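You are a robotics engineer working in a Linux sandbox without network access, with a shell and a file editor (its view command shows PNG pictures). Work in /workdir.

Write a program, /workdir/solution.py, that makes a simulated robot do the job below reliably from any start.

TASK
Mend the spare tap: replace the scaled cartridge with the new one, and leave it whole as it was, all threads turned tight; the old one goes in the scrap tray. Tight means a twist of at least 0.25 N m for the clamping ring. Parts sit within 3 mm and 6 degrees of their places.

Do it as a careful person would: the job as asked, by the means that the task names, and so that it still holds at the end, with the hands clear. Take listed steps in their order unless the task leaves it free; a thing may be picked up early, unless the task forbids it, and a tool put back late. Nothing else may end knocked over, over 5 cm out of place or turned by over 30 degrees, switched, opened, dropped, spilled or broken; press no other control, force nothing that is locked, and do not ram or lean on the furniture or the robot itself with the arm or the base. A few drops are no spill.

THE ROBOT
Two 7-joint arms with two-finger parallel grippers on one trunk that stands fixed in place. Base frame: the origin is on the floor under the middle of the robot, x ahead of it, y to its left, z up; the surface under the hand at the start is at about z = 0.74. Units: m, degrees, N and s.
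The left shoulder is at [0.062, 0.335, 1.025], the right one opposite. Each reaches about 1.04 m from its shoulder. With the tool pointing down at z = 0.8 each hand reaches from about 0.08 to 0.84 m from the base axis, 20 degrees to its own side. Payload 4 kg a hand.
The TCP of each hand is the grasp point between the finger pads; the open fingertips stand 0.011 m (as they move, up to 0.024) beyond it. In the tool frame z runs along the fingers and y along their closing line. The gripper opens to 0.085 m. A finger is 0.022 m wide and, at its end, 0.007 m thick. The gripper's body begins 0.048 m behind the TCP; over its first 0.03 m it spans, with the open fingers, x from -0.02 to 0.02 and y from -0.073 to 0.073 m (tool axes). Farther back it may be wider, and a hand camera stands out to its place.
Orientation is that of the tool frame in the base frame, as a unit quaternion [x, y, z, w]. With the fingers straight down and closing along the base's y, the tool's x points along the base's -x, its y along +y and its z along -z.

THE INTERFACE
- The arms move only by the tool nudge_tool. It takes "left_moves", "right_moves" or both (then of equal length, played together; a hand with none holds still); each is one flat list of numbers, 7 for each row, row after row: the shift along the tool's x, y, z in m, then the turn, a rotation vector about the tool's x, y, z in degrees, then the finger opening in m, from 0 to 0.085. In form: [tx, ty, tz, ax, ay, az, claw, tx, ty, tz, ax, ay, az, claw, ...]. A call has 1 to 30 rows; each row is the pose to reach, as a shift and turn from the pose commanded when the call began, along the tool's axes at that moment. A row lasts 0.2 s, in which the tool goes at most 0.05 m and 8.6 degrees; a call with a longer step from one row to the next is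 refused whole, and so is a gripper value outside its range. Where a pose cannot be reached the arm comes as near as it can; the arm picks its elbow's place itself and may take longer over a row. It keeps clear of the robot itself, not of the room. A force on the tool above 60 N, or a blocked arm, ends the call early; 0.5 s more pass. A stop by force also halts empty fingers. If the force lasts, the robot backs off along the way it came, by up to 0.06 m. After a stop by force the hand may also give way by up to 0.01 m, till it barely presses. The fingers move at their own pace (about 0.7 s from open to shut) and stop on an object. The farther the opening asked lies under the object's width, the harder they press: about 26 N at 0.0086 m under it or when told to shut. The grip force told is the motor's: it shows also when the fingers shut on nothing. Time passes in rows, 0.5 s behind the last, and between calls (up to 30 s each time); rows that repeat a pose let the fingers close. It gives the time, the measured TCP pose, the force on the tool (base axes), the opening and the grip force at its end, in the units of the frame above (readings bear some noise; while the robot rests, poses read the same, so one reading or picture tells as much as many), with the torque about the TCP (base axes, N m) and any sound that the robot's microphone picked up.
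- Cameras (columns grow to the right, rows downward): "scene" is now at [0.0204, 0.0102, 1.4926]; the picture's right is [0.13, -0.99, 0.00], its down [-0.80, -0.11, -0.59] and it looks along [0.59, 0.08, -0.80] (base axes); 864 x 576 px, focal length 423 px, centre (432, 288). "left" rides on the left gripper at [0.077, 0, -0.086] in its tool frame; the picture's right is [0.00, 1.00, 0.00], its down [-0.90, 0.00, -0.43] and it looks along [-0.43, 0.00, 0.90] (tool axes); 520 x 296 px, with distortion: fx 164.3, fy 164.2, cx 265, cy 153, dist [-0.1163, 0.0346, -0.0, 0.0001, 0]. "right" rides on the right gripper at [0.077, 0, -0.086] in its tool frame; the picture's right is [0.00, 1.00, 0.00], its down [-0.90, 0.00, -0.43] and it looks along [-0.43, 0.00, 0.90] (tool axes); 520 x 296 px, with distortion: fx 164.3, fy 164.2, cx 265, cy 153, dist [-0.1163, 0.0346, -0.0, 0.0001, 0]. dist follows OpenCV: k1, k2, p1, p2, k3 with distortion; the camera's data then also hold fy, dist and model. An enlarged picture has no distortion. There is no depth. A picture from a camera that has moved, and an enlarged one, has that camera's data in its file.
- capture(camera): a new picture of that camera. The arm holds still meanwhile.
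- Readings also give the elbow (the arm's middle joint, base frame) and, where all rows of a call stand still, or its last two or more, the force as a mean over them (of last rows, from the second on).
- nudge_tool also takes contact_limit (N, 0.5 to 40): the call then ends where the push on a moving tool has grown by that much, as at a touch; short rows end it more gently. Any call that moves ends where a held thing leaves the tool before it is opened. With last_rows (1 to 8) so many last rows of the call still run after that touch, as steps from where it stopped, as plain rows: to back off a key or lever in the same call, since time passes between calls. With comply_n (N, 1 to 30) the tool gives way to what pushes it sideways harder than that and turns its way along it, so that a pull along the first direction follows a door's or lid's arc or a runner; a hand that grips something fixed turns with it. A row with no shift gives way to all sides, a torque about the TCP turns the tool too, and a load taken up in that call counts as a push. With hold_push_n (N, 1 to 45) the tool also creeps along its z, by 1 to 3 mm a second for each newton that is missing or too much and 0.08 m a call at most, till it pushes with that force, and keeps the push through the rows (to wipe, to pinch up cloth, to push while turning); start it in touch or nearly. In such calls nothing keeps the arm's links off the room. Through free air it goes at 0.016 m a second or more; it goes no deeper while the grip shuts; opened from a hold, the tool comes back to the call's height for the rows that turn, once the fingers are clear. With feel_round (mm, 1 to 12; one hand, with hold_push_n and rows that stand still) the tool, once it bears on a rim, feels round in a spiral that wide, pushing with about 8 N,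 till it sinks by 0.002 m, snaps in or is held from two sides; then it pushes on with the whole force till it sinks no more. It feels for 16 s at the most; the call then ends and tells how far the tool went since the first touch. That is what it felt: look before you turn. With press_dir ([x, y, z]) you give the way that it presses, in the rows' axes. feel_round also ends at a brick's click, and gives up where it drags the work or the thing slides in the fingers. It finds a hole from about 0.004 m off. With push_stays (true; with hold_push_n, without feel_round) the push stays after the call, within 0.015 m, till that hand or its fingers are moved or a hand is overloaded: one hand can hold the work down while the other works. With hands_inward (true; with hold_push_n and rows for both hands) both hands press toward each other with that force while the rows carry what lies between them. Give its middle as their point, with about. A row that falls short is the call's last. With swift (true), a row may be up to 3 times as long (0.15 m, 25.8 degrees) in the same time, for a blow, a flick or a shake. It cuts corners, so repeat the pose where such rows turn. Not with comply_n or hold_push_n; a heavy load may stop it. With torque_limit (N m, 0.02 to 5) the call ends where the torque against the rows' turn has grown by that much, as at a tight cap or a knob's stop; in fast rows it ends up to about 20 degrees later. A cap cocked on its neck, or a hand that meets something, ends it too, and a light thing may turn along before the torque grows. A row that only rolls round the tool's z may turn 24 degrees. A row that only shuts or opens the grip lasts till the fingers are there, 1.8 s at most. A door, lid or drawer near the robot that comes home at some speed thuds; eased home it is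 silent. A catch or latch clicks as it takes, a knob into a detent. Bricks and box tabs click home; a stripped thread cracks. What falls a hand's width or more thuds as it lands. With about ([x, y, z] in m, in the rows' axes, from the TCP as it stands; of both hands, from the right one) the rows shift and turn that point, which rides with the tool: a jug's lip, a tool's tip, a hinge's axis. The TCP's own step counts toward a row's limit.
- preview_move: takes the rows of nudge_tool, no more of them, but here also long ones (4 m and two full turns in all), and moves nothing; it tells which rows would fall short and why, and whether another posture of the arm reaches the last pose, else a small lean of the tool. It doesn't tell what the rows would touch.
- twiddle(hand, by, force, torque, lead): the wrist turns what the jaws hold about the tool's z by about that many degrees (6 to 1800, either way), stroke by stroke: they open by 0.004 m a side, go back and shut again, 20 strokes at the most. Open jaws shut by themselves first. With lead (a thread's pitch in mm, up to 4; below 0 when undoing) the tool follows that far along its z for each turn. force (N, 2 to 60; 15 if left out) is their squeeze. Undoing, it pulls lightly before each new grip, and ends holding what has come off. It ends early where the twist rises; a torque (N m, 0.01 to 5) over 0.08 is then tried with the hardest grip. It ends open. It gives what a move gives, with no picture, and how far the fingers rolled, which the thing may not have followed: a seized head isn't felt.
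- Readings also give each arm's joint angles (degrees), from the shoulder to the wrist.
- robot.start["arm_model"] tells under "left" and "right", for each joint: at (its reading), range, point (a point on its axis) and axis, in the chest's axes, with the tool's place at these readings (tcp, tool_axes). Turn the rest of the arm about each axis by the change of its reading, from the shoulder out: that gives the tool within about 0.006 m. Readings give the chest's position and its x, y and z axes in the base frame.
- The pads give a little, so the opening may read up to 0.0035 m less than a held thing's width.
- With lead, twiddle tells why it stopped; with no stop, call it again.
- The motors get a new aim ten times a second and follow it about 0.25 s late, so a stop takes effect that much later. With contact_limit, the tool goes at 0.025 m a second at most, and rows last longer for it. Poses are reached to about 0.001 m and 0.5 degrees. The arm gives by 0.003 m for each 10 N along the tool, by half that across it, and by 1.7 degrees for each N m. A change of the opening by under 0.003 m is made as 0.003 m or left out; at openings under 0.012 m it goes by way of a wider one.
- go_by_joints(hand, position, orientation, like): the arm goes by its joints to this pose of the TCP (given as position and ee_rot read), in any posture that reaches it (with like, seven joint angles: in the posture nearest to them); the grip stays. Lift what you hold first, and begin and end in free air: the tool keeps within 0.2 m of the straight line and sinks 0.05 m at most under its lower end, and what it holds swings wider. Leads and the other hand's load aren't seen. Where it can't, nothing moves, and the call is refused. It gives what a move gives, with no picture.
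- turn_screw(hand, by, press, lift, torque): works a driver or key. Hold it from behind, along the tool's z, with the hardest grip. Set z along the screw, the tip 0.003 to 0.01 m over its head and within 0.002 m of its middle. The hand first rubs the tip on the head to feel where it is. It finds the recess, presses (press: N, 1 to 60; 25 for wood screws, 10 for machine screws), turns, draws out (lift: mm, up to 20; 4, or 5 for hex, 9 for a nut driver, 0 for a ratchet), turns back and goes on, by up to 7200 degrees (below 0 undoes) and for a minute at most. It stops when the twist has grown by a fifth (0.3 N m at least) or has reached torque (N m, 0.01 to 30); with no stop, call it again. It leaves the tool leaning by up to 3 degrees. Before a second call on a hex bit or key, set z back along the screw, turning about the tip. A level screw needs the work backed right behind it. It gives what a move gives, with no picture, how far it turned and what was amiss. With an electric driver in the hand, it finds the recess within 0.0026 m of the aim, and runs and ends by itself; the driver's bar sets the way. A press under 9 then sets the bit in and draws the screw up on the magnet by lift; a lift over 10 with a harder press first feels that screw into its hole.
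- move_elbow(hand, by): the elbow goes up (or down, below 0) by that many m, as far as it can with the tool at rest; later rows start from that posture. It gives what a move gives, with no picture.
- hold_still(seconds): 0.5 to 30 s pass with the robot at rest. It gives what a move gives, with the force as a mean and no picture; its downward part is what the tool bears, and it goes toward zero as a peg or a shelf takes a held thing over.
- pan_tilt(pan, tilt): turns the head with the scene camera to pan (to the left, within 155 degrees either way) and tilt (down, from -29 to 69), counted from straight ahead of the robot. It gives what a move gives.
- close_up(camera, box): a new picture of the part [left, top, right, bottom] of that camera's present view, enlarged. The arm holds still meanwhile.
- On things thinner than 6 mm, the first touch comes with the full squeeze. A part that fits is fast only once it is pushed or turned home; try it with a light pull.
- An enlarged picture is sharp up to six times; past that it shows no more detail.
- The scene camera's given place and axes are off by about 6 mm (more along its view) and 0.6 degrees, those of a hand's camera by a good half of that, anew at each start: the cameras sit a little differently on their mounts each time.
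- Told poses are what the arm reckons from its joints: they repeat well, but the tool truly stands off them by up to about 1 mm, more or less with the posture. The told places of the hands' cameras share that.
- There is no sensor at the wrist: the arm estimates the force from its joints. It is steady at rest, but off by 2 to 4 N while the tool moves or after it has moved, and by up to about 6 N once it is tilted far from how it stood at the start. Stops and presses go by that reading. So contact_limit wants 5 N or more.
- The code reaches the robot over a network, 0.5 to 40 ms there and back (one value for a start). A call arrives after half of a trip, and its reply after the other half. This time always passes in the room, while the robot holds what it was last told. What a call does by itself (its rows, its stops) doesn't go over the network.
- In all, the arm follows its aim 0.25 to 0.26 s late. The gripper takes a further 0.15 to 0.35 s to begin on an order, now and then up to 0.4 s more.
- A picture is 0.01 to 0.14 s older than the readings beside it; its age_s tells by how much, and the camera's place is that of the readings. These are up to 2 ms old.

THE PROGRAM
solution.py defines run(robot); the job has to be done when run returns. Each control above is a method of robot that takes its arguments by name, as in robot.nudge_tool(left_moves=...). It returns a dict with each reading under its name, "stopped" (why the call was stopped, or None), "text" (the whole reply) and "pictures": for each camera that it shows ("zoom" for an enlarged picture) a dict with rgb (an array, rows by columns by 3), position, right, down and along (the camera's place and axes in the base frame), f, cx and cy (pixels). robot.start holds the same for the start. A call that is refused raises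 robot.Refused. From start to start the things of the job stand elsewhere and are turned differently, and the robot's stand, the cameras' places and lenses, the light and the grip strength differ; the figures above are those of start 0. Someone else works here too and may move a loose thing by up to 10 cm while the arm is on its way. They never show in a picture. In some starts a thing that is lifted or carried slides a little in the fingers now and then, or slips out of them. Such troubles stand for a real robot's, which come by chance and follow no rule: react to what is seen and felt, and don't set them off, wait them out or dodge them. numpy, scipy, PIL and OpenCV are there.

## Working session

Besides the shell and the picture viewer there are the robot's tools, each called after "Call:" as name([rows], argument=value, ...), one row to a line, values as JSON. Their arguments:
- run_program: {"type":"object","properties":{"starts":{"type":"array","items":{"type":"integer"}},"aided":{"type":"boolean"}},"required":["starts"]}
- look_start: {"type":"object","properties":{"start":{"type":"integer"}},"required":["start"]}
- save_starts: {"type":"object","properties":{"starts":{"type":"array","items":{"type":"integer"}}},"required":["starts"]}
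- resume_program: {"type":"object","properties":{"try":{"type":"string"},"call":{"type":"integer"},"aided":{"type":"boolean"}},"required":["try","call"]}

Start 0 reads:
time: 0.0
left_position: [0.3246, 0.1895, 1.1937]
left_ee_rot: [0.002, 1.0, 0.0, 0.001]
left_wrist_force: [0.0, 0.0, 0.0]
left_wrist_torque: [0.0, 0.0, 0.0]
left_width: 0.0851
left_gripper_force: 0.0
left_joint angles: [24.5, -1.3, -3.1, 80.7, 0.0, 100.4, 152.6]
left_elbow: [0.053, 0.339, 1.445]
right_position: [0.3594, -0.1115, 1.1518]
right_ee_rot: [0.0, 1.0, 0.0, 0.0]
right_wrist_force: [0.0, 0.0, 0.0]
right_wrist_torque: [0.0, 0.0, 0.0]
right_width: 0.0851
right_gripper_force: 0.0
right_joint angles: [34.6, 7.8, -1.6, 78.6, 0.2, 93.5, 143.8]
right_elbow: [0.11, -0.302, 1.4421]
chest position: [-0.0001, -0.0, 1.0247]
chest axes: [[1.0, 0.0, 0.0], [0.0, 1.0, 0.0], [0.0, 0.0, 1.0]]
head pan, tilt: [7.6, 53.5]
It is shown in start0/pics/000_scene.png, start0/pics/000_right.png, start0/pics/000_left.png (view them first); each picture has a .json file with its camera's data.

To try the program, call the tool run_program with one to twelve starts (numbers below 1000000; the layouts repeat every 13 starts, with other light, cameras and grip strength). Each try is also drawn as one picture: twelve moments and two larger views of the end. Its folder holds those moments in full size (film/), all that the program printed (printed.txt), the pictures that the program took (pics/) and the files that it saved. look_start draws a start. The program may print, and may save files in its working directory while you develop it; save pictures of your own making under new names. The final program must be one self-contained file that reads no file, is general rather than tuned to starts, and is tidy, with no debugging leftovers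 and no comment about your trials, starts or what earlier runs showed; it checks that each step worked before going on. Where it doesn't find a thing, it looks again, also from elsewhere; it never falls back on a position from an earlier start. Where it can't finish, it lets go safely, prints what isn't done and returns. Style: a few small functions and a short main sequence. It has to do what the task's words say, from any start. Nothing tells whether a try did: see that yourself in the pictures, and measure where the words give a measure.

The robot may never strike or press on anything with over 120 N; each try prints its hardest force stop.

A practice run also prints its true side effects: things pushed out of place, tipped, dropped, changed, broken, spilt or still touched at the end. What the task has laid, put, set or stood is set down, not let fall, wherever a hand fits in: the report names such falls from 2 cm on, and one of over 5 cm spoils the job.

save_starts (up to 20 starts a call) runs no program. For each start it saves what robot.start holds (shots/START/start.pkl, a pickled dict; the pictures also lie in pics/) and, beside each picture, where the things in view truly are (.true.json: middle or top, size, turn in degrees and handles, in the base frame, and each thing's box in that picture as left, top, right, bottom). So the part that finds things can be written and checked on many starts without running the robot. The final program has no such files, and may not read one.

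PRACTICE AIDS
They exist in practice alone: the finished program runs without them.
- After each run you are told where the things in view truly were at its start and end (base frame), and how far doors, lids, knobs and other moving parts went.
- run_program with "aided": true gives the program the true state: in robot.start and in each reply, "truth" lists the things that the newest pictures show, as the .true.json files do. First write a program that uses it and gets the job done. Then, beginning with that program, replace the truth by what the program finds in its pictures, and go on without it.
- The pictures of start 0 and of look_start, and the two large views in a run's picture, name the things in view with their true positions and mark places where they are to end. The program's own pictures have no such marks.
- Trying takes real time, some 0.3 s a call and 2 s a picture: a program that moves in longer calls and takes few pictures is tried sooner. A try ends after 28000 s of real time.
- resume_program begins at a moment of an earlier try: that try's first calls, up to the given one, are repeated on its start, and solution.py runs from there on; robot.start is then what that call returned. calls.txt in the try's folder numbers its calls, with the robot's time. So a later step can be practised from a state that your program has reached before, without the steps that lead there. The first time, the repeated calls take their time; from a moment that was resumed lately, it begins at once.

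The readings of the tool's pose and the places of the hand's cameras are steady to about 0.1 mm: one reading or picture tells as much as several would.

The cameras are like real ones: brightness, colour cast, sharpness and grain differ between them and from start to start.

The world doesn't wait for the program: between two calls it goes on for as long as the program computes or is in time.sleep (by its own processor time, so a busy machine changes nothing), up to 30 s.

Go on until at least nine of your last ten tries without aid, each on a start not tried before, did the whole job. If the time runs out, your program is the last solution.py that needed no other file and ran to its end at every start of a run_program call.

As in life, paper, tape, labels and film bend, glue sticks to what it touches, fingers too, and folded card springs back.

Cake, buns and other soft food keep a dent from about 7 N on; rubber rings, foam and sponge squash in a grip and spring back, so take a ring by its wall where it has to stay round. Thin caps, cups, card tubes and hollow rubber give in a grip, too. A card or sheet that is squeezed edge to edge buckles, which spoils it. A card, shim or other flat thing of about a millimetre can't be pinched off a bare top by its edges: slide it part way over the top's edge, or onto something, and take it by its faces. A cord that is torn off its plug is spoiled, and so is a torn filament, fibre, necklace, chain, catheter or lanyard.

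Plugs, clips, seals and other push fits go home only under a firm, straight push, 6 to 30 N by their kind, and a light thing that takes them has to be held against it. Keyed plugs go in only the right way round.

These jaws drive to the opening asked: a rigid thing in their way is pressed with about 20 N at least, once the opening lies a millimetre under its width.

```bash
cd /workdir; ls -laR . | head -60; cat start0/pics/*.json; nproc; free -g; python3 -c "import cv2, numpy, scipy, sys; print(cv2.__version__, numpy.__version__, scipy.__version__, sys.version)"; pip list 2>/dev/null | head -80
```

```text
.:
total 16
drwxr-xr-x  4 agent agent 4096 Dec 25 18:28 .
drwxr-xr-x 22 root  root  4096 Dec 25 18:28 ..
drwxr-xr-x  2 agent agent 4096 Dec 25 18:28 pics
drwxr-xr-x  3 agent agent 4096 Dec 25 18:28 start0

./pics:
total 8
drwxr-xr-x 2 agent agent 4096 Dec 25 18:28 .
drwxr-xr-x 4 agent agent 4096 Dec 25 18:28 ..

./start0:
total 12
drwxr-xr-x 3 agent agent 4096 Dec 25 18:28 .
drwxr-xr-x 4 agent agent 4096 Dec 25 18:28 ..
drwxr-xr-x 2 agent agent 4096 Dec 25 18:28 pics

./start0/pics:
total 1056
drwxr-xr-x 2 agent agent   4096 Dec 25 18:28 .
drwxr-xr-x 3 agent agent   4096 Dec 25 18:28 ..
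-rw-r--r-- 1 agent agent    269 Jan  1  1970 000_left.json
-rw-r--r-- 1 agent agent 233306 Jan  1  1970 000_left.png
-rw-r--r-- 1 agent agent    271 Jan  1  1970 000_right.json
-rw-r--r-- 1 agent agent 189853 Jan  1  1970 000_right.png
-rw-r--r-- 1 agent agent    198 Jan  1  1970 000_scene.json
-rw-r--r-- 1 agent agent 634392 Jan  1  1970 000_scene.png
{"position": [0.2478, 0.1903, 1.2795], "right": [0.0046, 1.0, 0.002], "down": [0.9021, -0.005, 0.4314], "along": [0.4314, -0.0002, -0.9022], "f": 164.3, "cx": 265.0, "cy": 153.0, "fy": 164.2, "dist": [-0.1163, 0.0346, -0.0, 0.0001, 0], "model": "radial", "age_s": 0.03}{"position": [0.2822, -0.1111, 1.2377], "right": [0.0011, 1.0, 0.0024], "down": [0.9031, -0.002, 0.4293], "along": [0.4293, 0.0017, -0.9031], "f": 164.3, "cx": 265.0, "cy": 153.0, "fy": 164.2, "dist": [-0.1163, 0.0346, -0.0, 0.0001, 0], "model": "radial", "age_s": 0.052}{"position": [0.0204, 0.0102, 1.4926], "right": [0.1322, -0.9912, 0.0], "down": [-0.7969, -0.1063, -0.5947], "along": [0.5895, 0.0786, -0.8039], "f": 422.8, "cx": 432.0, "cy": 288.0, "age_s": 0.033}2
               total        used        free      shared  buff/cache   available
Mem:               3           0           3           0           0           3
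Swap:              0           0           0
4.12.0 2.3.5 1.16.1 3.13.15 (main, Aug  5 2026, 12:25:43) [GCC 15.3.0]
```

View /workdir/start0/pics/000_scene.png

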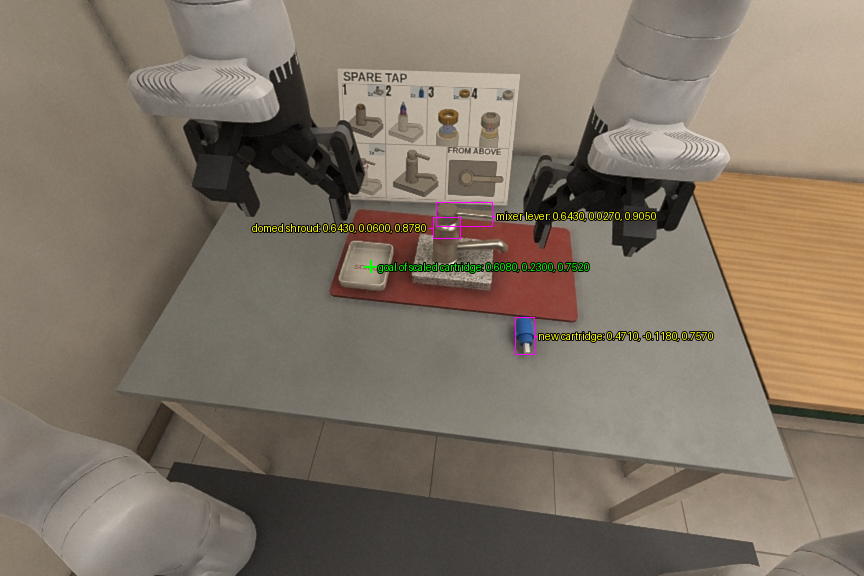

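View /workdir/start0/pics/000_right.png

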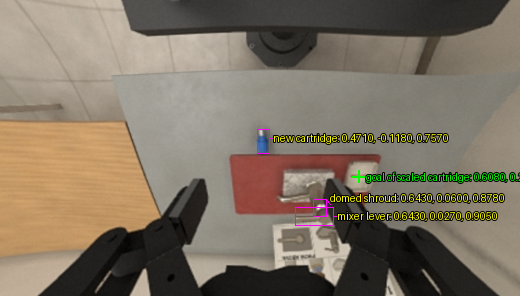

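View /workdir/start0/pics/000_left.png

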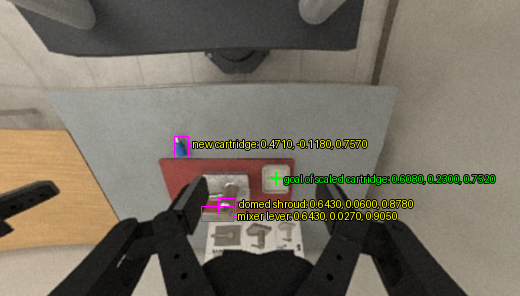

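Call:
save_starts(starts=[0,1,2,3,4,5,6,7,8,9,10,11,12])

```text
shots/0: start.pkl, pics/000_scene.true.json, pics/000_right.true.json, pics/000_left.true.json
shots/1: start.pkl, pics/000_scene.true.json, pics/000_right.true.json, pics/000_left.true.json
shots/2: start.pkl, pics/000_scene.true.json, pics/000_right.true.json, pics/000_left.true.json
shots/3: start.pkl, pics/000_scene.true.json, pics/000_right.true.json, pics/000_left.true.json
shots/4: start.pkl, pics/000_scene.true.json, pics/000_right.true.json, pics/000_left.true.json
shots/5: start.pkl, pics/000_scene.true.json, pics/000_right.true.json, pics/000_left.true.json
shots/6: start.pkl, pics/000_scene.true.json, pics/000_right.true.json, pics/000_left.true.json
shots/7: start.pkl, pics/000_scene.true.json, pics/000_right.true.json, pics/000_left.true.json
shots/8: start.pkl, pics/000_scene.true.json, pics/000_right.true.json, pics/000_left.true.json
shots/9: start.pkl, pics/000_scene.true.json, pics/000_right.true.json, pics/000_left.true.json
shots/10: start.pkl, pics/000_scene.true.json, pics/000_right.true.json, pics/000_left.true.json
shots/11: start.pkl, pics/000_scene.true.json, pics/000_right.true.json, pics/000_left.true.json
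shots/12: start.pkl, pics/000_scene.true.json, pics/000_right.true.json, pics/000_left.true.json
```

```bash
cd /workdir; cat > solution.py <<'EOF'
def run(robot):
    s = robot.start
    print({k: v for k, v in s.items() if k not in ("pictures",)})
    r = robot.close_up(camera="scene", box=[325, 60, 535, 210])
    print(r["text"])
    r = robot.close_up(camera="scene", box=[335, 65, 435, 150])
    r = robot.close_up(camera="scene", box=[425, 65, 525, 150])
    r = robot.close_up(camera="scene", box=[335, 130, 435, 210])
    r = robot.close_up(camera="scene", box=[425, 130, 525, 210])
    r = robot.close_up(camera="scene", box=[390, 190, 534, 296])
    r = robot.close_up(camera="scene", box=[480, 305, 570, 365])
    r = robot.close_up(camera="scene", box=[320, 220, 420, 305])
EOF
```

```text
(no output)
```

Call:
run_program(starts=[0], aided=true)

```text
start 0: the program ran to its end; ended at 0 s after 8 calls; force stops 0; side effects: none; picture: runs/002_start0/film.png
truly, at the start (base frame, m): new cartridge middle [0.471, -0.118, 0.757], turned 95.0 degrees; domed shroud middle [0.643, 0.06, 0.878], turned 0.0 degrees; mixer lever middle [0.643, 0.027, 0.905], turned 0.0 degrees; tap scrap top [0.608, 0.23, 0.752], turned -90.0 degrees
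truly, at the end (base frame, m): new cartridge middle [0.471, -0.118, 0.757], turned 95.0 degrees; domed shroud middle [0.643, 0.06, 0.878], turned 0.0 degrees; mixer lever middle [0.643, 0.027, 0.905], turned 0.0 degrees; tap scrap top [0.608, 0.23, 0.752], turned -90.0 degrees
, 'right_ee_rot': [0.0, 1.0, 0.0, 0.0], 'right_wrist_force': [0.0, 0.0, 0.0], 'right_wrist_torque': [0.0, 0.0, 0.0], 'right_width': 0.0851, 'right_gripper_force': 0.0, 'right_joint angles': [34.6, 7.8, -1.6, 78.6, 0.2, 93.5, 143.8], 'right_elbow': [0.11, -0.302, 1.4421], 'chest position': [-0.0001, -0.0, 1.0247], 'chest axes': [[1.0, 0.0, 0.0], [0.0, 1.0, 0.0], [0.0, 0.0, 1.0]], 'head pan, tilt': [7.6, 53.5], 'truth': [{'name': 'new cartridge', 'centre': [0.471, -0.118, 0.757], 'size': [0.035, 0.038, 0.071], 'yaw': 95.0, 'tilt': 90, 'foot_top_z': [0.737, 0.778]}, {'name': 'domed shroud', 'centre': [0.643, 0.06, 0.878], 'size': [0.053, 0.053, 0.027], 'yaw': 0.0, 'tilt': 0, 'foot_top_z': [0.864, 0.891]}, {'name': 'mixer lever', 'centre': [0.643, 0.027, 0.905], 'size': [0.044, 0.11, 0.026], 'yaw': 0.0, 'tilt': 0, 'foot_top_z': [0.892, 0.918]}, {'name': 'tap scrap', 'top': [0.608, 0.23, 0.752], 'size': [0.094, 0.114], 'yaw': -90.0}], 'arm_model': {'left': {'at': [24.53, -1.3, -3.11, 80.72, -0.03, 100.44, 152.57], 'range': [[-175.0, 175.0], [-126.0, 126.0], [-175.0, 175.0], [2.0, 145.0], [-175.0, 175.0], [-117.0, 117.0], [-175.0, 175.0]], 'point': [[0.06, 0.33, -0.1284], [0.0622, 0.3349, 0.0], [0.0605, 0.3427, 0.2103], [0.0532, 0.339, 0.4206], [0.2318, 0.2383, 0.4589], [0.3239, 0.1898, 0.4783], [0.3242, 0.1896, 0.3109]], 'axis': [[0.0, 0.0, -1.0], [0.4151, 0.9098, 0.0], [-0.0207, 0.0094, 0.9997], [0.4638, 0.8859, 0.0012], [0.8708, -0.4561, 0.1836], [0.4639, 0.8859, 0.0007], [0.0024, -0.0005, -1.0]],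 'slides': [False, False, False, False, False, False, False], 'tcp': [0.3246, 0.1895, 0.1688], 'tool_axes': [[-1.0, 0.0036, -0.0024], [0.0036, 1.0, -0.0005], [0.0024, -0.0005, -1.0]]}, 'right': {'at': [34.62, 7.81, -1.56, 78.64, 0.21, 93.55, 143.83], 'range': [[-175.0, 175.0], [-126.0, 126.0], [-175.0, 175.0], [2.0, 145.0], [-175.0, 175.0], [-117.0, 117.0], [-175.0, 175.0]], 'point': [[0.06, -0.33, -0.1284], [0.0631, -0.3344, 0.0], [0.0902, -0.3234, 0.2084], [0.11, -0.302, 0.4169], [0.2742, -0.1742, 0.4298], [0.3595, -0.1116, 0.4364], [0.3594, -0.1115, 0.2689]], 'axis': [[0.0, 0.0, 1.0], [-0.5681, 0.8229, 0.0], [-0.1119, -0.0772, -0.9907], [-0.5901, 0.8073, 0.0037], [-0.8059, -0.5888, -0.062], [-0.59, 0.8074, 0.0], [-0.0001, -0.0001, 1.0]], 'slides': [False, False, False, False, False, False, False], 'tcp': [0.3594, -0.1115, 0.1269], 'tool_axes': [[-1.0, 0.0003, -0.0001], [0.0003, 1.0, 0.0001], [0.0001, 0.0001, -1.0]]}}}
3.84 times; it has an f, cx and cy of its own
```

```bash
cd /workdir; ls -R runs | head -50; cat runs/002_start0/printed.txt | head -c 3000; cat runs/002_start0/calls.txt; for i in $(seq 0 12); do echo "== $i"; cat shots/$i/pics/000_scene.true.json; echo; done
```

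```text
runs:
002_start0

runs/002_start0:
calls.txt
film
film.png
pics
printed.txt
solution.py

runs/002_start0/film:
00_0s.png
01_0s.png
02_0s.png
03_0s.png
04_0s.png
05_0s.png
06_0s.png
07_0s.png
08_0s.png
09_0s.png
10_0s.png
11_0s.png

runs/002_start0/pics:
000_left.json
000_left.png
000_right.json
000_right.png
000_scene.json
000_scene.png
001_zoom.json
001_zoom.png
002_zoom.json
002_zoom.png
003_zoom.json
003_zoom.png
004_zoom.json
004_zoom.png
005_zoom.json
005_zoom.png
006_zoom.json
006_zoom.png
007_zoom.json
007_zoom.png
008_zoom.json
008_zoom.png
{'stopped': None, 'text': 'time: 0.0\nleft_position: [0.3246, 0.1895, 1.1937]\nleft_ee_rot: [0.002, 1.0, 0.0, 0.001]\nleft_wrist_force: [0.0, 0.0, 0.0]\nleft_wrist_torque: [0.0, 0.0, 0.0]\nleft_width: 0.0851\nleft_gripper_force: 0.0\nleft_joint angles: [24.5, -1.3, -3.1, 80.7, 0.0, 100.4, 152.6]\nleft_elbow: [0.053, 0.339, 1.445]\nright_position: [0.3594, -0.1115, 1.1518]\nright_ee_rot: [0.0, 1.0, 0.0, 0.0]\nright_wrist_force: [0.0, 0.0, 0.0]\nright_wrist_torque: [0.0, 0.0, 0.0]\nright_width: 0.0851\nright_gripper_force: 0.0\nright_joint angles: [34.6, 7.8, -1.6, 78.6, 0.2, 93.5, 143.8]\nright_elbow: [0.11, -0.302, 1.4421]\nchest position: [-0.0001, -0.0, 1.0247]\nchest axes: [[1.0, 0.0, 0.0], [0.0, 1.0, 0.0], [0.0, 0.0, 1.0]]\nhead pan, tilt: [7.6, 53.5]', 'time': 0.0, 'left_position': [0.3246, 0.1895, 1.1937], 'left_ee_rot': [0.002, 1.0, 0.0, 0.001], 'left_wrist_force': [0.0, 0.0, 0.0], 'left_wrist_torque': [0.0, 0.0, 0.0], 'left_width': 0.0851, 'left_gripper_force': 0.0, 'left_joint angles': [24.5, -1.3, -3.1, 80.7, 0.0, 100.4, 152.6], 'left_elbow': [0.053, 0.339, 1.445], 'right_position': [0.3594, -0.1115, 1.1518], 'right_ee_rot': [0.0, 1.0, 0.0, 0.0], 'right_wrist_force': [0.0, 0.0, 0.0], 'right_wrist_torque': [0.0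, 0.0, 0.0], 'right_width': 0.0851, 'right_gripper_force': 0.0, 'right_joint angles': [34.6, 7.8, -1.6, 78.6, 0.2, 93.5, 143.8], 'right_elbow': [0.11, -0.302, 1.4421], 'chest position': [-0.0001, -0.0, 1.0247], 'chest axes': [[1.0, 0.0, 0.0], [0.0, 1.0, 0.0], [0.0, 0.0, 1.0]], 'head pan, tilt': [7.6, 53.5], 'truth': [{'name': 'new cartridge', 'centre': [0.471, -0.118, 0.757], 'size': [0.035, 0.038, 0.071], 'yaw': 95.0, 'tilt': 90, 'foot_top_z': [0.737, 0.778]}, {'name': 'domed shroud', 'centre': [0.643, 0.06, 0.878], 'size': [0.053, 0.053, 0.027], 'yaw': 0.0, 'tilt': 0, 'foot_top_z': [0.864, 0.891]}, {'name': 'mixer lever', 'centre': [0.643, 0.027, 0.905], 'size': [0.044, 0.11, 0.026], 'yaw': 0.0, 'tilt': 0, 'foot_top_z': [0.892, 0.918]}, {'name': 'tap scrap', 'top': [0.608, 0.23, 0.752], 'size': [0.094, 0.114], 'yaw': -90.0}], 'arm_model': {'left': {'at': [24.53, -1.3, -3.11, 80.72, -0.03, 100.44, 152.57], 'range': [[-175.0, 175.0], [-126.0, 126.0], [-175.0, 175.0], [2.0, 145.0], [-175.0, 175.0], [-117.0, 117.0], [-175.0, 175.0]], 'point': [[0.06, 0.33, -0.1284], [0.0622, 0.3349, 0.0], [0.0605, 0.3427, 0.2103], [0.0532, 0.339, 0.4206], [0.2318, 0.2383, 0.4589], [0.3239, 0.1898, 0.4783], [0.3242, 0.1896, 0.3109]], 'axis': [[0.0, 0.0, -1.0], [0.4151, 0.9098, 0.0], [-0.0207, 0.0094, 0.9997], [0.4638, 0.8859, 0.0012], [0.8708, -0.4561, 0.1836], [0.4639, 0.8859, 0.0007], [0.0024, -0.0005, -1.0]], 'slides': [False, False, False, False, False, False, False], 'tcp': [0.3246, 0.1895, 0.1688], 'tool_axes': [[-1.0, 0.0036, -0.0024], [0.0036, 1.0, -0.0005], [0.0024, -0.0005, -1.0]]}, 'right': {'at': [34.62, 7.81, -1.56, 78.64, 0.21, 93.55, 143.83], 'range': [[-175.0, 175.0], [-126.0, 126.0], [-175.0, 175.0], [2.0, 145.0], [-175.0, 175.0], [-11 0.0 s close_up
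2 0.1 s close_up
3 0.1 s close_up
4 0.2 s close_up
5 0.2 s close_up
6 0.3 s close_up
7 0.3 s close_up
8 0.4 s close_up
== 0
{"time_s": 0.0, "things": [{"name": "new cartridge", "centre": [0.471, -0.118, 0.757], "size": [0.035, 0.038, 0.071], "yaw": 95.0, "tilt": 90, "foot_top_z": [0.737, 0.778], "box": [515, 317, 534, 354]}, {"name": "domed shroud", "centre": [0.643, 0.06, 0.878], "size": [0.053, 0.053, 0.027], "yaw": 0.0, "tilt": 0, "foot_top_z": [0.864, 0.891], "box": [433, 217, 460, 238]}, {"name": "mixer lever", "centre": [0.643, 0.027, 0.905], "size": [0.044, 0.11, 0.026], "yaw": 0.0, "tilt": 0, "foot_top_z": [0.892, 0.918], "box": [436, 202, 492, 226]}, {"name": "tap scrap", "top": [0.608, 0.23, 0.752], "size": [0.094, 0.114], "yaw": -90.0}]}
== 1
{"time_s": 0.0, "things": [{"name": "new cartridge", "centre": [0.416, 0.019, 0.756], "size": [0.035, 0.038, 0.071], "yaw": -92.0, "tilt": 90, "foot_top_z": [0.731, 0.782], "box": [410, 324, 426, 357]}, {"name": "domed shroud", "centre": [0.593, 0.06, 0.878], "size": [0.053, 0.053, 0.027], "yaw": 0.0, "tilt": 0, "foot_top_z": [0.864, 0.891], "box": [386, 241, 410, 260]}, {"name": "mixer lever", "centre": [0.593, 0.027, 0.905], "size": [0.044, 0.11, 0.026], "yaw": 0.0, "tilt": 0, "foot_top_z": [0.892, 0.918], "box": [387, 228, 437, 250]}, {"name": "tap scrap", "top": [0.558, 0.23, 0.752], "size": [0.094, 0.114], "yaw": -90.0}, {"name": "scrap tray", "centre": [0.558, 0.23, 0.76], "size": [0.1, 0.12, 0.024], "yaw": -90.0, "tilt": 0, "foot_top_z": [0.748, 0.772], "box": [306, 269, 355, 313]}, {"name": "spare tap", "centre": [0.593, 0.026, 0.812], "size": [0.124, 0.197, 0.128], "yaw": 0.0, "tilt": 0, "foot_top_z": [0.748, 0.876], "box": [373, 252, 455, 302]}]}
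== 2
{"time_s": 0.0, "things": [{"name": "new cartridge", "centre": [0.562, -0.29, 0.783], "size": [0.035, 0.038, 0.071], "yaw": 83.0, "tilt": 0, "foot_top_z": [0.748, 0.819], "box": [543, 296, 561, 321]}, {"name": "domed shroud", "centre": [0.643, -0.04, 0.878], "size": [0.053, 0.053, 0.027], "yaw": 0.0, "tilt": 0, "foot_top_z": [0.864, 0.891], "box": [436, 251, 460, 269]}, {"name": "mixer lever", "centre": [0.643, -0.073, 0.905], "size": [0.044, 0.11, 0.026], "yaw": 0.0, "tilt": 0, "foot_top_z": [0.892, 0.918], "box": [438, 238, 488, 258]}, {"name": "tap scrap", "top": [0.608, 0.13, 0.752], "size": [0.094, 0.114], "yaw": -90.0}, {"name": "scrap tray", "centre": [0.608, 0.13, 0.76], "size": [0.1, 0.12, 0.024], "yaw": -90.0, "tilt": 0, "foot_top_z": [0.748, 0.772], "box": [356, 279, 400, 322]}, {"name": "spare tap", "centre": [0.643, -0.074, 0.812], "size": [0.124, 0.197, 0.128], "yaw": 0.0, "tilt": 0, "foot_top_z": [0.748, 0.876], "box": [421, 262, 502, 311]}, {"name": "red work board", "centre": [0.663, -0.065, 0.744], "size": [0.53, 0.27, 0.008], "yaw": -90.0, "tilt": 0, "foot_top_z": [0.74, 0.748], "box": [349, 248, 568, 332]}]}
== 3
{"time_s": 0.0, "things": [{"name": "new cartridge", "centre": [0.542, -0.283, 0.783], "size": [0.035, 0.038, 0.071], "yaw": 144.0, "tilt": 0, "foot_top_z": [0.748, 0.819], "box": [501, 308, 518, 333]}, {"name": "domed shroud", "centre": [0.643, -0.04, 0.878], "size": [0.053, 0.053, 0.027], "yaw": 0.0, "tilt": 0, "foot_top_z": [0.864, 0.891], "box": [390, 266, 414, 285]}, {"name": "mixer lever", "centre": [0.643, -0.073, 0.905], "size": [0.044, 0.11, 0.026], "yaw": 0.0, "tilt": 0, "foot_top_z": [0.892, 0.918], "box": [391, 254, 440, 275]}, {"name": "tap scrap", "top": [0.608, 0.13, 0.752], "size": [0.094, 0.114], "yaw": -90.0}, {"name":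 "spare tap", "centre": [0.643, -0.073, 0.812], "size": [0.124, 0.197, 0.128], "yaw": 0.0, "tilt": 0, "foot_top_z": [0.748, 0.876], "box": [377, 276, 457, 330]}]}
== 4
{"time_s": 0.0, "things": [{"name": "new cartridge", "centre": [0.402, -0.01, 0.759], "size": [0.035, 0.038, 0.071], "yaw": 101.0, "tilt": 90, "foot_top_z": [0.734, 0.783], "box": [498, 300, 515, 334]}, {"name": "domed shroud", "centre": [0.593, 0.06, 0.878], "size": [0.053, 0.053, 0.027], "yaw": 0.0, "tilt": 0, "foot_top_z": [0.864, 0.891], "box": [490, 197, 517, 220]}, {"name": "mixer lever", "centre": [0.593, 0.027, 0.905], "size": [0.044, 0.11, 0.026], "yaw": 0.0, "tilt": 0, "foot_top_z": [0.892, 0.918], "box": [494, 185, 550, 208]}, {"name": "tap scrap", "top": [0.558, 0.23, 0.752], "size": [0.094, 0.114], "yaw": -90.0}, {"name": "spare tap", "centre": [0.593, 0.027, 0.812], "size": [0.124, 0.197, 0.128], "yaw": 0.0, "tilt": 0, "foot_top_z": [0.748, 0.876], "box": [461, 208, 559, 275]}]}
== 5
{"time_s": 0.0, "things": [{"name": "new cartridge", "centre": [0.556, -0.203, 0.783], "size": [0.035, 0.038, 0.071], "yaw": -40.0, "tilt": 0, "foot_top_z": [0.748, 0.819], "box": [509, 311, 527, 336]}, {"name": "domed shroud", "centre": [0.643, 0.06, 0.878], "size": [0.053, 0.053, 0.027], "yaw": 0.0, "tilt": 0, "foot_top_z": [0.864, 0.891], "box": [395, 261, 419, 280]}, {"name": "mixer lever", "centre": [0.643, 0.027, 0.905], "size": [0.044, 0.11, 0.026], "yaw": 0.0, "tilt": 0, "foot_top_z": [0.892, 0.918], "box": [396, 249, 446, 269]}, {"name": "tap scrap", "top": [0.608, 0.23, 0.752], "size": [0.094, 0.114], "yaw": -90.0}, {"name": "spare tap", "centre": [0.643, 0.026, 0.812], "size": [0.124, 0.197, 0.128], "yaw": 0.0, "tilt": 0, "foot_top_z": [0.748, 0.876], "box": [381, 272, 463, 322]}]}
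== 6
{"time_s": 0.0, "things": [{"name": "new cartridge", "centre": [0.503, -0.302, 0.783], "size": [0.035, 0.038, 0.071], "yaw": -9.0, "tilt": 0, "foot_top_z": [0.748, 0.819], "box": [499, 293, 517, 318]}, {"name": "domed shroud", "centre": [0.593, -0.09, 0.878], "size": [0.053, 0.053, 0.027], "yaw": 0.0, "tilt": 0, "foot_top_z": [0.864, 0.891], "box": [400, 257, 424, 277]}, {"name": "mixer lever", "centre": [0.593, -0.123, 0.905], "size": [0.044, 0.11, 0.026], "yaw": 0.0, "tilt": 0, "foot_top_z": [0.892, 0.918], "box": [401, 244, 451, 267]}, {"name": "tap scrap", "top": [0.558, 0.08, 0.752], "size": [0.094, 0.114], "yaw": -90.0}, {"name": "scrap tray", "centre": [0.558, 0.08, 0.76], "size": [0.1, 0.12, 0.024], "yaw": -90.0, "tilt": 0, "foot_top_z": [0.748, 0.772], "box": [324, 295, 371, 347]}, {"name": "spare tap", "centre": [0.593, -0.124, 0.812], "size": [0.124, 0.197, 0.128], "yaw": 0.0, "tilt": 0, "foot_top_z": [0.748, 0.876], "box": [385, 265, 467, 323]}]}
== 7
{"time_s": 0.0, "things": [{"name": "new cartridge", "centre": [0.543, -0.159, 0.783], "size": [0.035, 0.038, 0.071], "yaw": 144.0, "tilt": 0, "foot_top_z": [0.748, 0.819], "box": [508, 305, 523, 326]}, {"name": "domed shroud", "centre": [0.643, 0.01, 0.878], "size": [0.053, 0.053, 0.027], "yaw": 0.0, "tilt": 0, "foot_top_z": [0.864, 0.891], "box": [447, 253, 467, 270]}, {"name": "mixer lever", "centre": [0.643, -0.023, 0.905], "size": [0.044, 0.11, 0.026], "yaw": 0.0, "tilt": 0, "foot_top_z": [0.892, 0.918], "box": [450, 243, 492, 261]}, {"name": "tap scrap", "top": [0.608, 0.18, 0.752], "size": [0.094, 0.114], "yaw": -90.0}]}
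== 8
{"time_s": 0.0, "things": [{"name": "new cartridge", "centre": [0.611, -0.227, 0.783], "size": [0.035, 0.038, 0.071], "yaw": -87.0, "tilt": 0, "foot_top_z": [0.748, 0.819], "box": [548, 231, 569, 260]}, {"name": "domed shroud", "centre": [0.643, 0.01, 0.878], "size": [0.053, 0.053, 0.027], "yaw": 0.0, "tilt": 0, "foot_top_z": [0.864, 0.891], "box": [437, 189, 465, 210]}, {"name": "mixer lever", "centre": [0.643, -0.023, 0.905], "size": [0.044, 0.11, 0.026], "yaw": 0.0, "tilt": 0, "foot_top_z": [0.892, 0.918], "box": [440, 174, 498, 198]}, {"name": "tap scrap", "top": [0.608, 0.18, 0.752], "size": [0.094, 0.114], "yaw": -90.0}, {"name": "scrap tray", "centre": [0.608, 0.18, 0.76], "size": [0.1, 0.12, 0.024], "yaw": -90.0, "tilt": 0, "foot_top_z": [0.748, 0.772], "box": [343, 217, 396, 267]}]}
== 9
{"time_s": 0.0, "things": [{"name": "new cartridge", "centre": [0.541, -0.154, 0.783], "size": [0.035, 0.038, 0.071], "yaw": -12.0, "tilt": 0, "foot_top_z": [0.748, 0.819], "box": [422, 286, 439, 313]}, {"name": "domed shroud", "centre": [0.643, 0.06, 0.878], "size": [0.053, 0.053, 0.027], "yaw": 0.0, "tilt": 0, "foot_top_z": [0.864, 0.891], "box": [303, 242, 332, 265]}, {"name": "mixer lever", "centre": [0.643, 0.027, 0.905], "size": [0.044, 0.11, 0.026], "yaw": 0.0, "tilt": 0, "foot_top_z": [0.892, 0.918], "box": [302, 229, 358, 254]}, {"name": "tap scrap", "top": [0.608, 0.23, 0.752], "size": [0.094, 0.114], "yaw": -90.0}, {"name": "scrap tray", "centre": [0.608, 0.23, 0.76], "size": [0.1, 0.12, 0.024], "yaw": -90.0, "tilt": 0, "foot_top_z": [0.748, 0.772], "box": [223, 286, 275, 342]}]}
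== 10
{"time_s": 0.0, "things": [{"name": "new cartridge", "centre": [0.491, 0.001, 0.783], "size": [0.035, 0.038, 0.071], "yaw": -35.0, "tilt": 0, "foot_top_z": [0.748, 0.819], "box": [462, 319, 480, 347]}, {"name": "domed shroud", "centre": [0.593, 0.11, 0.878], "size": [0.053, 0.053, 0.027], "yaw": 0.0, "tilt": 0, "foot_top_z": [0.864, 0.891], "box": [415, 253, 441, 273]}, {"name": "mixer lever", "centre": [0.593, 0.077, 0.905], "size": [0.044, 0.11, 0.026], "yaw": 0.0, "tilt": 0, "foot_top_z": [0.892, 0.918], "box": [417, 239, 471, 262]}, {"name": "tap scrap", "top": [0.558, 0.28, 0.752], "size": [0.094, 0.114], "yaw": -90.0}]}
== 11
{"time_s": 0.0, "things": [{"name": "new cartridge", "centre": [0.537, 0.003, 0.783], "size": [0.035, 0.038, 0.071], "yaw": 162.0, "tilt": 0, "foot_top_z": [0.748, 0.819], "box": [458, 333, 476, 361]}, {"name": "domed shroud", "centre": [0.643, 0.01, 0.878], "size": [0.053, 0.053, 0.027], "yaw": 0.0, "tilt": 0, "foot_top_z": [0.864, 0.891], "box": [457, 270, 483, 291]}, {"name": "mixer lever", "centre": [0.643, -0.023, 0.905], "size": [0.044, 0.11, 0.026], "yaw": 0.0, "tilt": 0, "foot_top_z": [0.892, 0.918], "box": [460, 257, 515, 280]}, {"name": "tap scrap", "top": [0.608, 0.18, 0.752], "size": [0.094, 0.114], "yaw": -90.0}]}
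== 12
{"time_s": 0.0, "things": [{"name": "new cartridge", "centre": [0.512, -0.236, 0.757], "size": [0.035, 0.038, 0.071], "yaw": -85.0, "tilt": 90, "foot_top_z": [0.736, 0.778], "box": [442, 275, 462, 303]}, {"name": "domed shroud", "centre": [0.693, -0.09, 0.878], "size": [0.053, 0.053, 0.027], "yaw": 0.0, "tilt": 0, "foot_top_z": [0.864, 0.891], "box": [362, 209, 386, 228]}, {"name": "mixer lever", "centre": [0.693, -0.123, 0.905], "size": [0.044, 0.11, 0.026], "yaw": 0.0, "tilt": 0, "foot_top_z": [0.892, 0.918], "box": [362, 194, 410, 217]}, {"name": "tap scrap", "top": [0.658, 0.08, 0.752], "size": [0.094, 0.114], "yaw": -90.0}]}
```

View /workdir/runs/002_start0/pics/001_zoom.png

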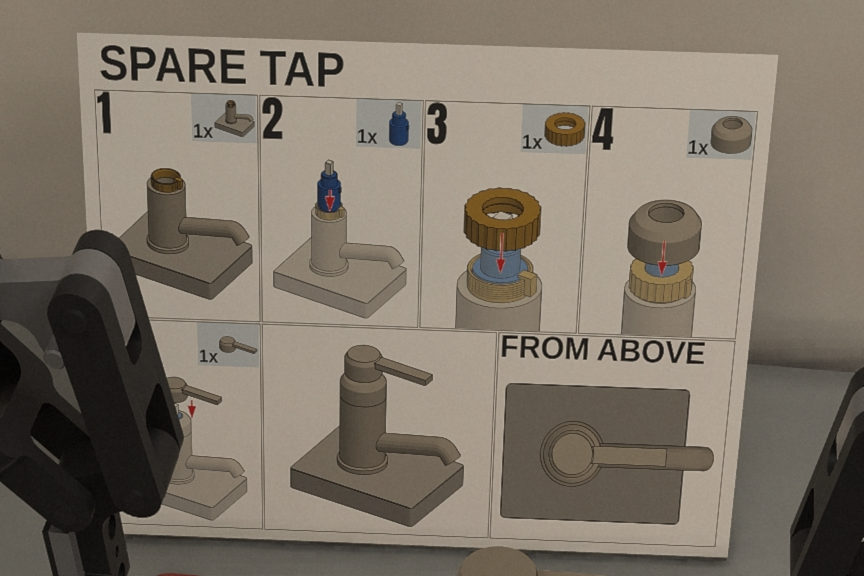

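View /workdir/runs/002_start0/pics/002_zoom.png

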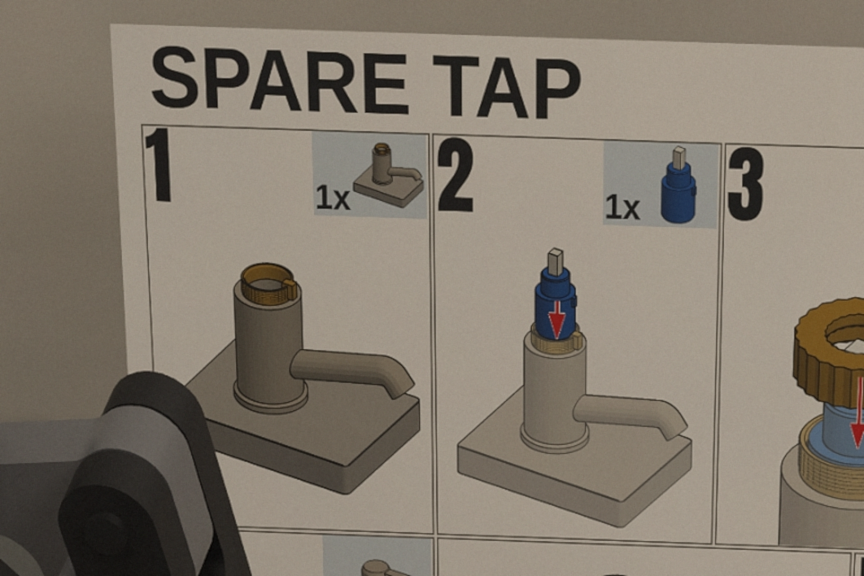

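View /workdir/runs/002_start0/pics/003_zoom.png

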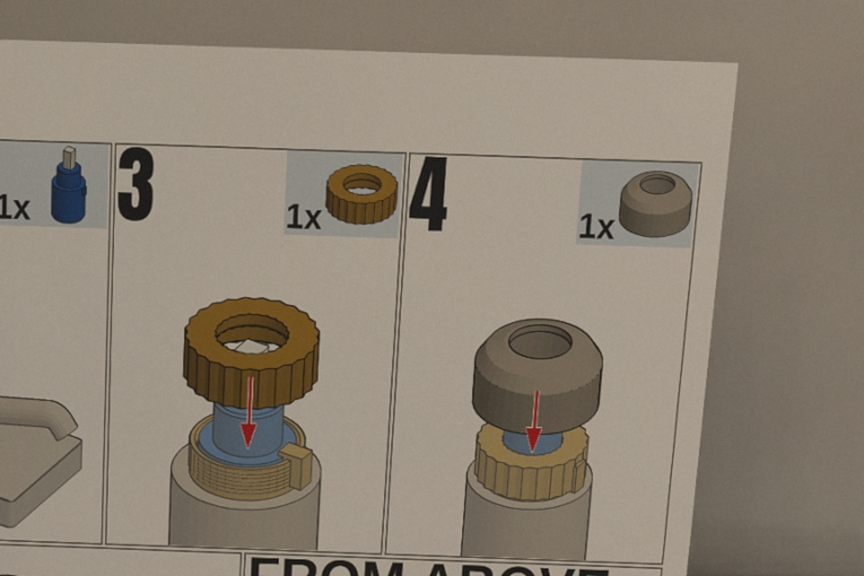

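View /workdir/runs/002_start0/pics/006_zoom.png

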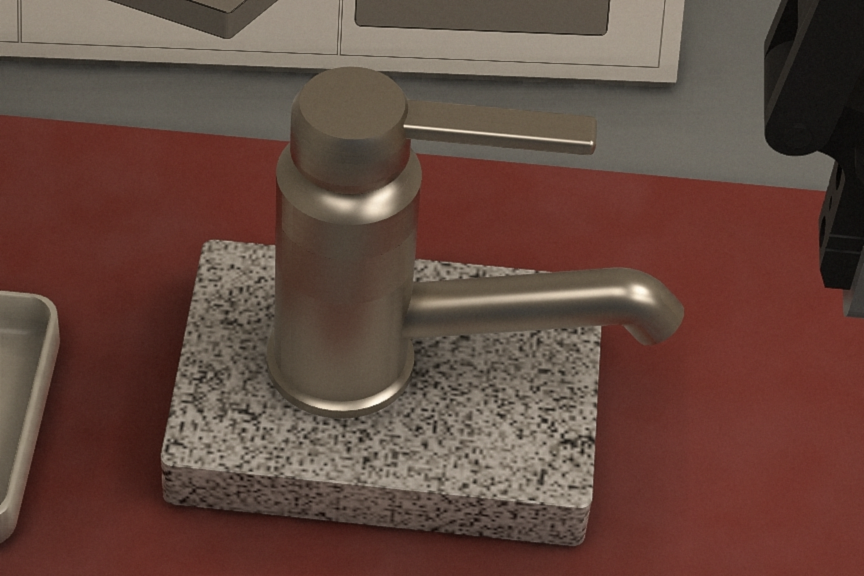

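View /workdir/runs/002_start0/pics/007_zoom.png

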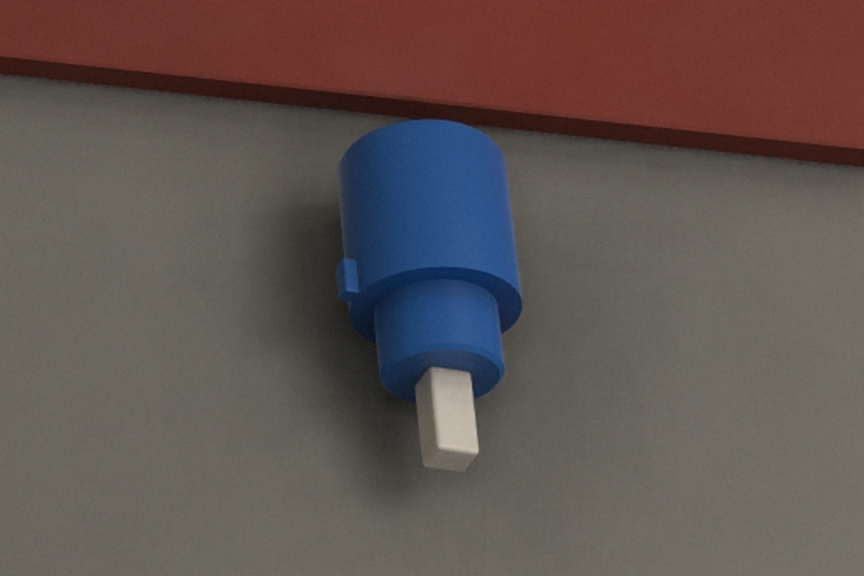

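```bash
cd /workdir; cat > /tmp/m.py <<'EOF'
import pickle, cv2, numpy as np
ims=[]
for i in range(13):
    s=pickle.load(open(f'shots/{i}/start.pkl','rb'))
    p=s['pictures']['scene']
    print(i, {k:(v if k!='rgb' else v.shape) for k,v in p.items()}, s['left_position'], s['right_position'], s['head pan, tilt'], s['chest position'])
    im=p['rgb'][:,:,::-1].copy()
    cv2.putText(im,str(i),(10,40),0,1.3,(0,255,255),3)
    ims.append(im)
print(s.keys())
ims+= [np.zeros_like(ims[0])]*3
for k in range(0,13,4):
    cv2.imwrite(f'/tmp/m{k//4}.png', np.vstack([np.hstack(ims[k:k+2]),np.hstack(ims[k+2:k+4])]))
EOF
python3 /tmp/m.py
```

```text
0 {'position': array([0.0204, 0.0102, 1.4926]), 'right': array([ 0.1322, -0.9912,  0.    ]), 'down': array([-0.7969, -0.1063, -0.5947]), 'along': array([ 0.5895,  0.0786, -0.8039]), 'f': 422.8, 'cx': 432.0, 'cy': 288.0, 'age_s': 0.033, 'rgb': (576, 864, 3)} [0.3246, 0.1895, 1.1937] [0.3594, -0.1115, 1.1518] [7.6, 53.5] [-0.0001, -0.0, 1.0247]
1 {'position': array([ 0.0204, -0.0015,  1.4917]), 'right': array([-0.0201, -0.9998,  0.    ]), 'down': array([-0.8106,  0.0163, -0.5854]), 'along': array([ 0.5852, -0.0118, -0.8108]), 'f': 369.9, 'cx': 432.0, 'cy': 288.0, 'age_s': 0.071, 'rgb': (576, 864, 3)} [0.4127, 0.2028, 1.1199] [0.3688, -0.0749, 1.1721] [-1.2, 54.2] [0.0, -0.0002, 1.0247]
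2 {'position': array([ 2.4800e-02, -8.0000e-04,  1.4975e+00]), 'right': array([-0.0099, -1.    ,  0.    ]), 'down': array([-0.7654,  0.0076, -0.6435]), 'along': array([ 0.6435, -0.0064, -0.7654]), 'f': 371.0, 'cx': 432.0, 'cy': 288.0, 'age_s': 0.024, 'rgb': (576, 864, 3)} [0.4445, 0.1177, 1.0737] [0.4134, -0.2021, 1.1626] [-0.6, 49.9] [-0.0001, -0.0002, 1.0247]
3 {'position': array([ 0.0252, -0.0123,  1.4993]), 'right': array([-0.1504, -0.9886,  0.    ]), 'down': array([-0.7422,  0.1129, -0.6606]), 'along': array([ 0.653 , -0.0993, -0.7508]), 'f': 379.1, 'cx': 432.0, 'cy': 288.0, 'age_s': 0.128, 'rgb': (576, 864, 3)} [0.3628, 0.1006, 1.1457] [0.419, -0.1885, 1.1044] [-8.7, 48.7] [-0.0, 0.0, 1.0248]
4 {'position': array([0.0111, 0.0222, 1.4855]), 'right': array([ 0.3147, -0.9492,  0.    ]), 'down': array([-0.8141, -0.2699, -0.5142]), 'along': array([ 0.4881,  0.1618, -0.8577]), 'f': 384.5, 'cx': 432.0, 'cy': 288.0, 'age_s': 0.037, 'rgb': (576, 864, 3)} [0.3952, 0.2347, 1.187] [0.4381, -0.1379, 1.1246] [18.3, 59.1] [-0.0001, 0.0001, 1.0249]
5 {'position': array([2.5900e-02, 5.0000e-04, 1.4991e+00]), 'right': array([ 0.0055, -1.    ,  0.    ]), 'down': array([-0.7524, -0.0041, -0.6587]), 'along': array([ 0.6587,  0.0036, -0.7524]), 'f': 385.7, 'cx': 432.0, 'cy': 288.0, 'age_s': 0.036, 'rgb': (576, 864, 3)} [0.3998, 0.228, 1.1676] [0.4292, -0.1638, 1.0947] [0.3, 48.8] [-0.0002, -0.0001, 1.0249]
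6 {'position': array([ 0.0221, -0.0171,  1.4963]), 'right': array([-0.213, -0.977,  0.   ]), 'down': array([-0.7572,  0.1651, -0.6319]), 'along': array([ 0.6174, -0.1346, -0.775 ]), 'f': 373.8, 'cx': 432.0, 'cy': 288.0, 'age_s': 0.023, 'rgb': (576, 864, 3)} [0.455, 0.0612, 1.134] [0.3803, -0.257, 1.1852] [-12.3, 50.8] [-0.0, -0.0, 1.0248]
7 {'position': array([0.0236, 0.0085, 1.4964]), 'right': array([ 0.1064, -0.9943,  0.    ]), 'down': array([-0.7696, -0.0824, -0.6332]), 'along': array([ 0.6296,  0.0674, -0.774 ]), 'f': 322.3, 'cx': 432.0, 'cy': 288.0, 'age_s': 0.031, 'rgb': (576, 864, 3)} [0.3577, 0.118, 1.1649] [0.4147, -0.1995, 1.1598] [6.1, 50.7] [-0.0001, -0.0001, 1.0249]
8 {'position': array([0.0177, 0.0046, 1.4887]), 'right': array([ 0.0624, -0.998 ,  0.    ]), 'down': array([-0.8319, -0.052 , -0.5525]), 'along': array([ 0.5514,  0.0345, -0.8335]), 'f': 432.5, 'cx': 432.0, 'cy': 288.0, 'age_s': 0.109, 'rgb': (576, 864, 3)} [0.4111, 0.206, 1.102] [0.4184, -0.1909, 1.15] [3.6, 56.5] [0.0001, -0.0, 1.0247]
9 {'position': array([ 0.0209, -0.019 ,  1.4953]), 'right': array([-0.2392, -0.971 ,  0.    ]), 'down': array([-0.7601,  0.1873, -0.6222]), 'along': array([ 0.6042, -0.1489, -0.7828]), 'f': 418.2, 'cx': 432.0, 'cy': 288.0, 'age_s': 0.089, 'rgb': (576, 864, 3)} [0.4032, 0.22, 1.153] [0.3445, -0.1521, 1.1867] [-13.8, 51.5] [-0.0001, -0.0001, 1.0247]
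10 {'position': array([0.0226, 0.0124, 1.4958]), 'right': array([ 0.1554, -0.9879,  0.    ]), 'down': array([-0.7697, -0.1211, -0.6268]), 'along': array([ 0.6192,  0.0974, -0.7792]), 'f': 403.5, 'cx': 432.0, 'cy': 288.0, 'age_s': 0.03, 'rgb': (576, 864, 3)} [0.3832, 0.2536, 1.1889] [0.3645, -0.0947, 1.1594] [8.9, 51.2] [-0.0001, -0.0001, 1.0249]
11 {'position': array([0.0265, 0.0097, 1.501 ]), 'right': array([ 0.117 , -0.9931,  0.    ]), 'down': array([-0.7327, -0.0863, -0.675 ]), 'along': array([ 0.6704,  0.079 , -0.7378]), 'f': 411.3, 'cx': 432.0, 'cy': 288.0, 'age_s': 0.022, 'rgb': (576, 864, 3)} [0.4064, 0.214, 1.167] [0.356, -0.1216, 1.1883] [6.7, 47.5] [0.0, 0.0, 1.0247]
12 {'position': array([ 0.0181, -0.0227,  1.4932]), 'right': array([-0.2916, -0.9565,  0.    ]), 'down': array([-0.7651,  0.2333, -0.6002]), 'along': array([ 0.5741, -0.175 , -0.7999]), 'f': 372.7, 'cx': 432.0, 'cy': 288.0, 'age_s': 0.032, 'rgb': (576, 864, 3)} [0.3531, 0.131, 1.1692] [0.4009, -0.225, 1.1453] [-17.0, 53.1] [-0.0001, 0.0, 1.0248]
dict_keys(['stopped', 'text', 'time', 'left_position', 'left_ee_rot', 'left_wrist_force', 'left_wrist_torque', 'left_width', 'left_gripper_force', 'left_joint angles', 'left_elbow', 'right_position', 'right_ee_rot', 'right_wrist_force', 'right_wrist_torque', 'right_width', 'right_gripper_force', 'right_joint angles', 'right_elbow', 'chest position', 'chest axes', 'head pan, tilt', 'pictures', 'arm_model'])
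```

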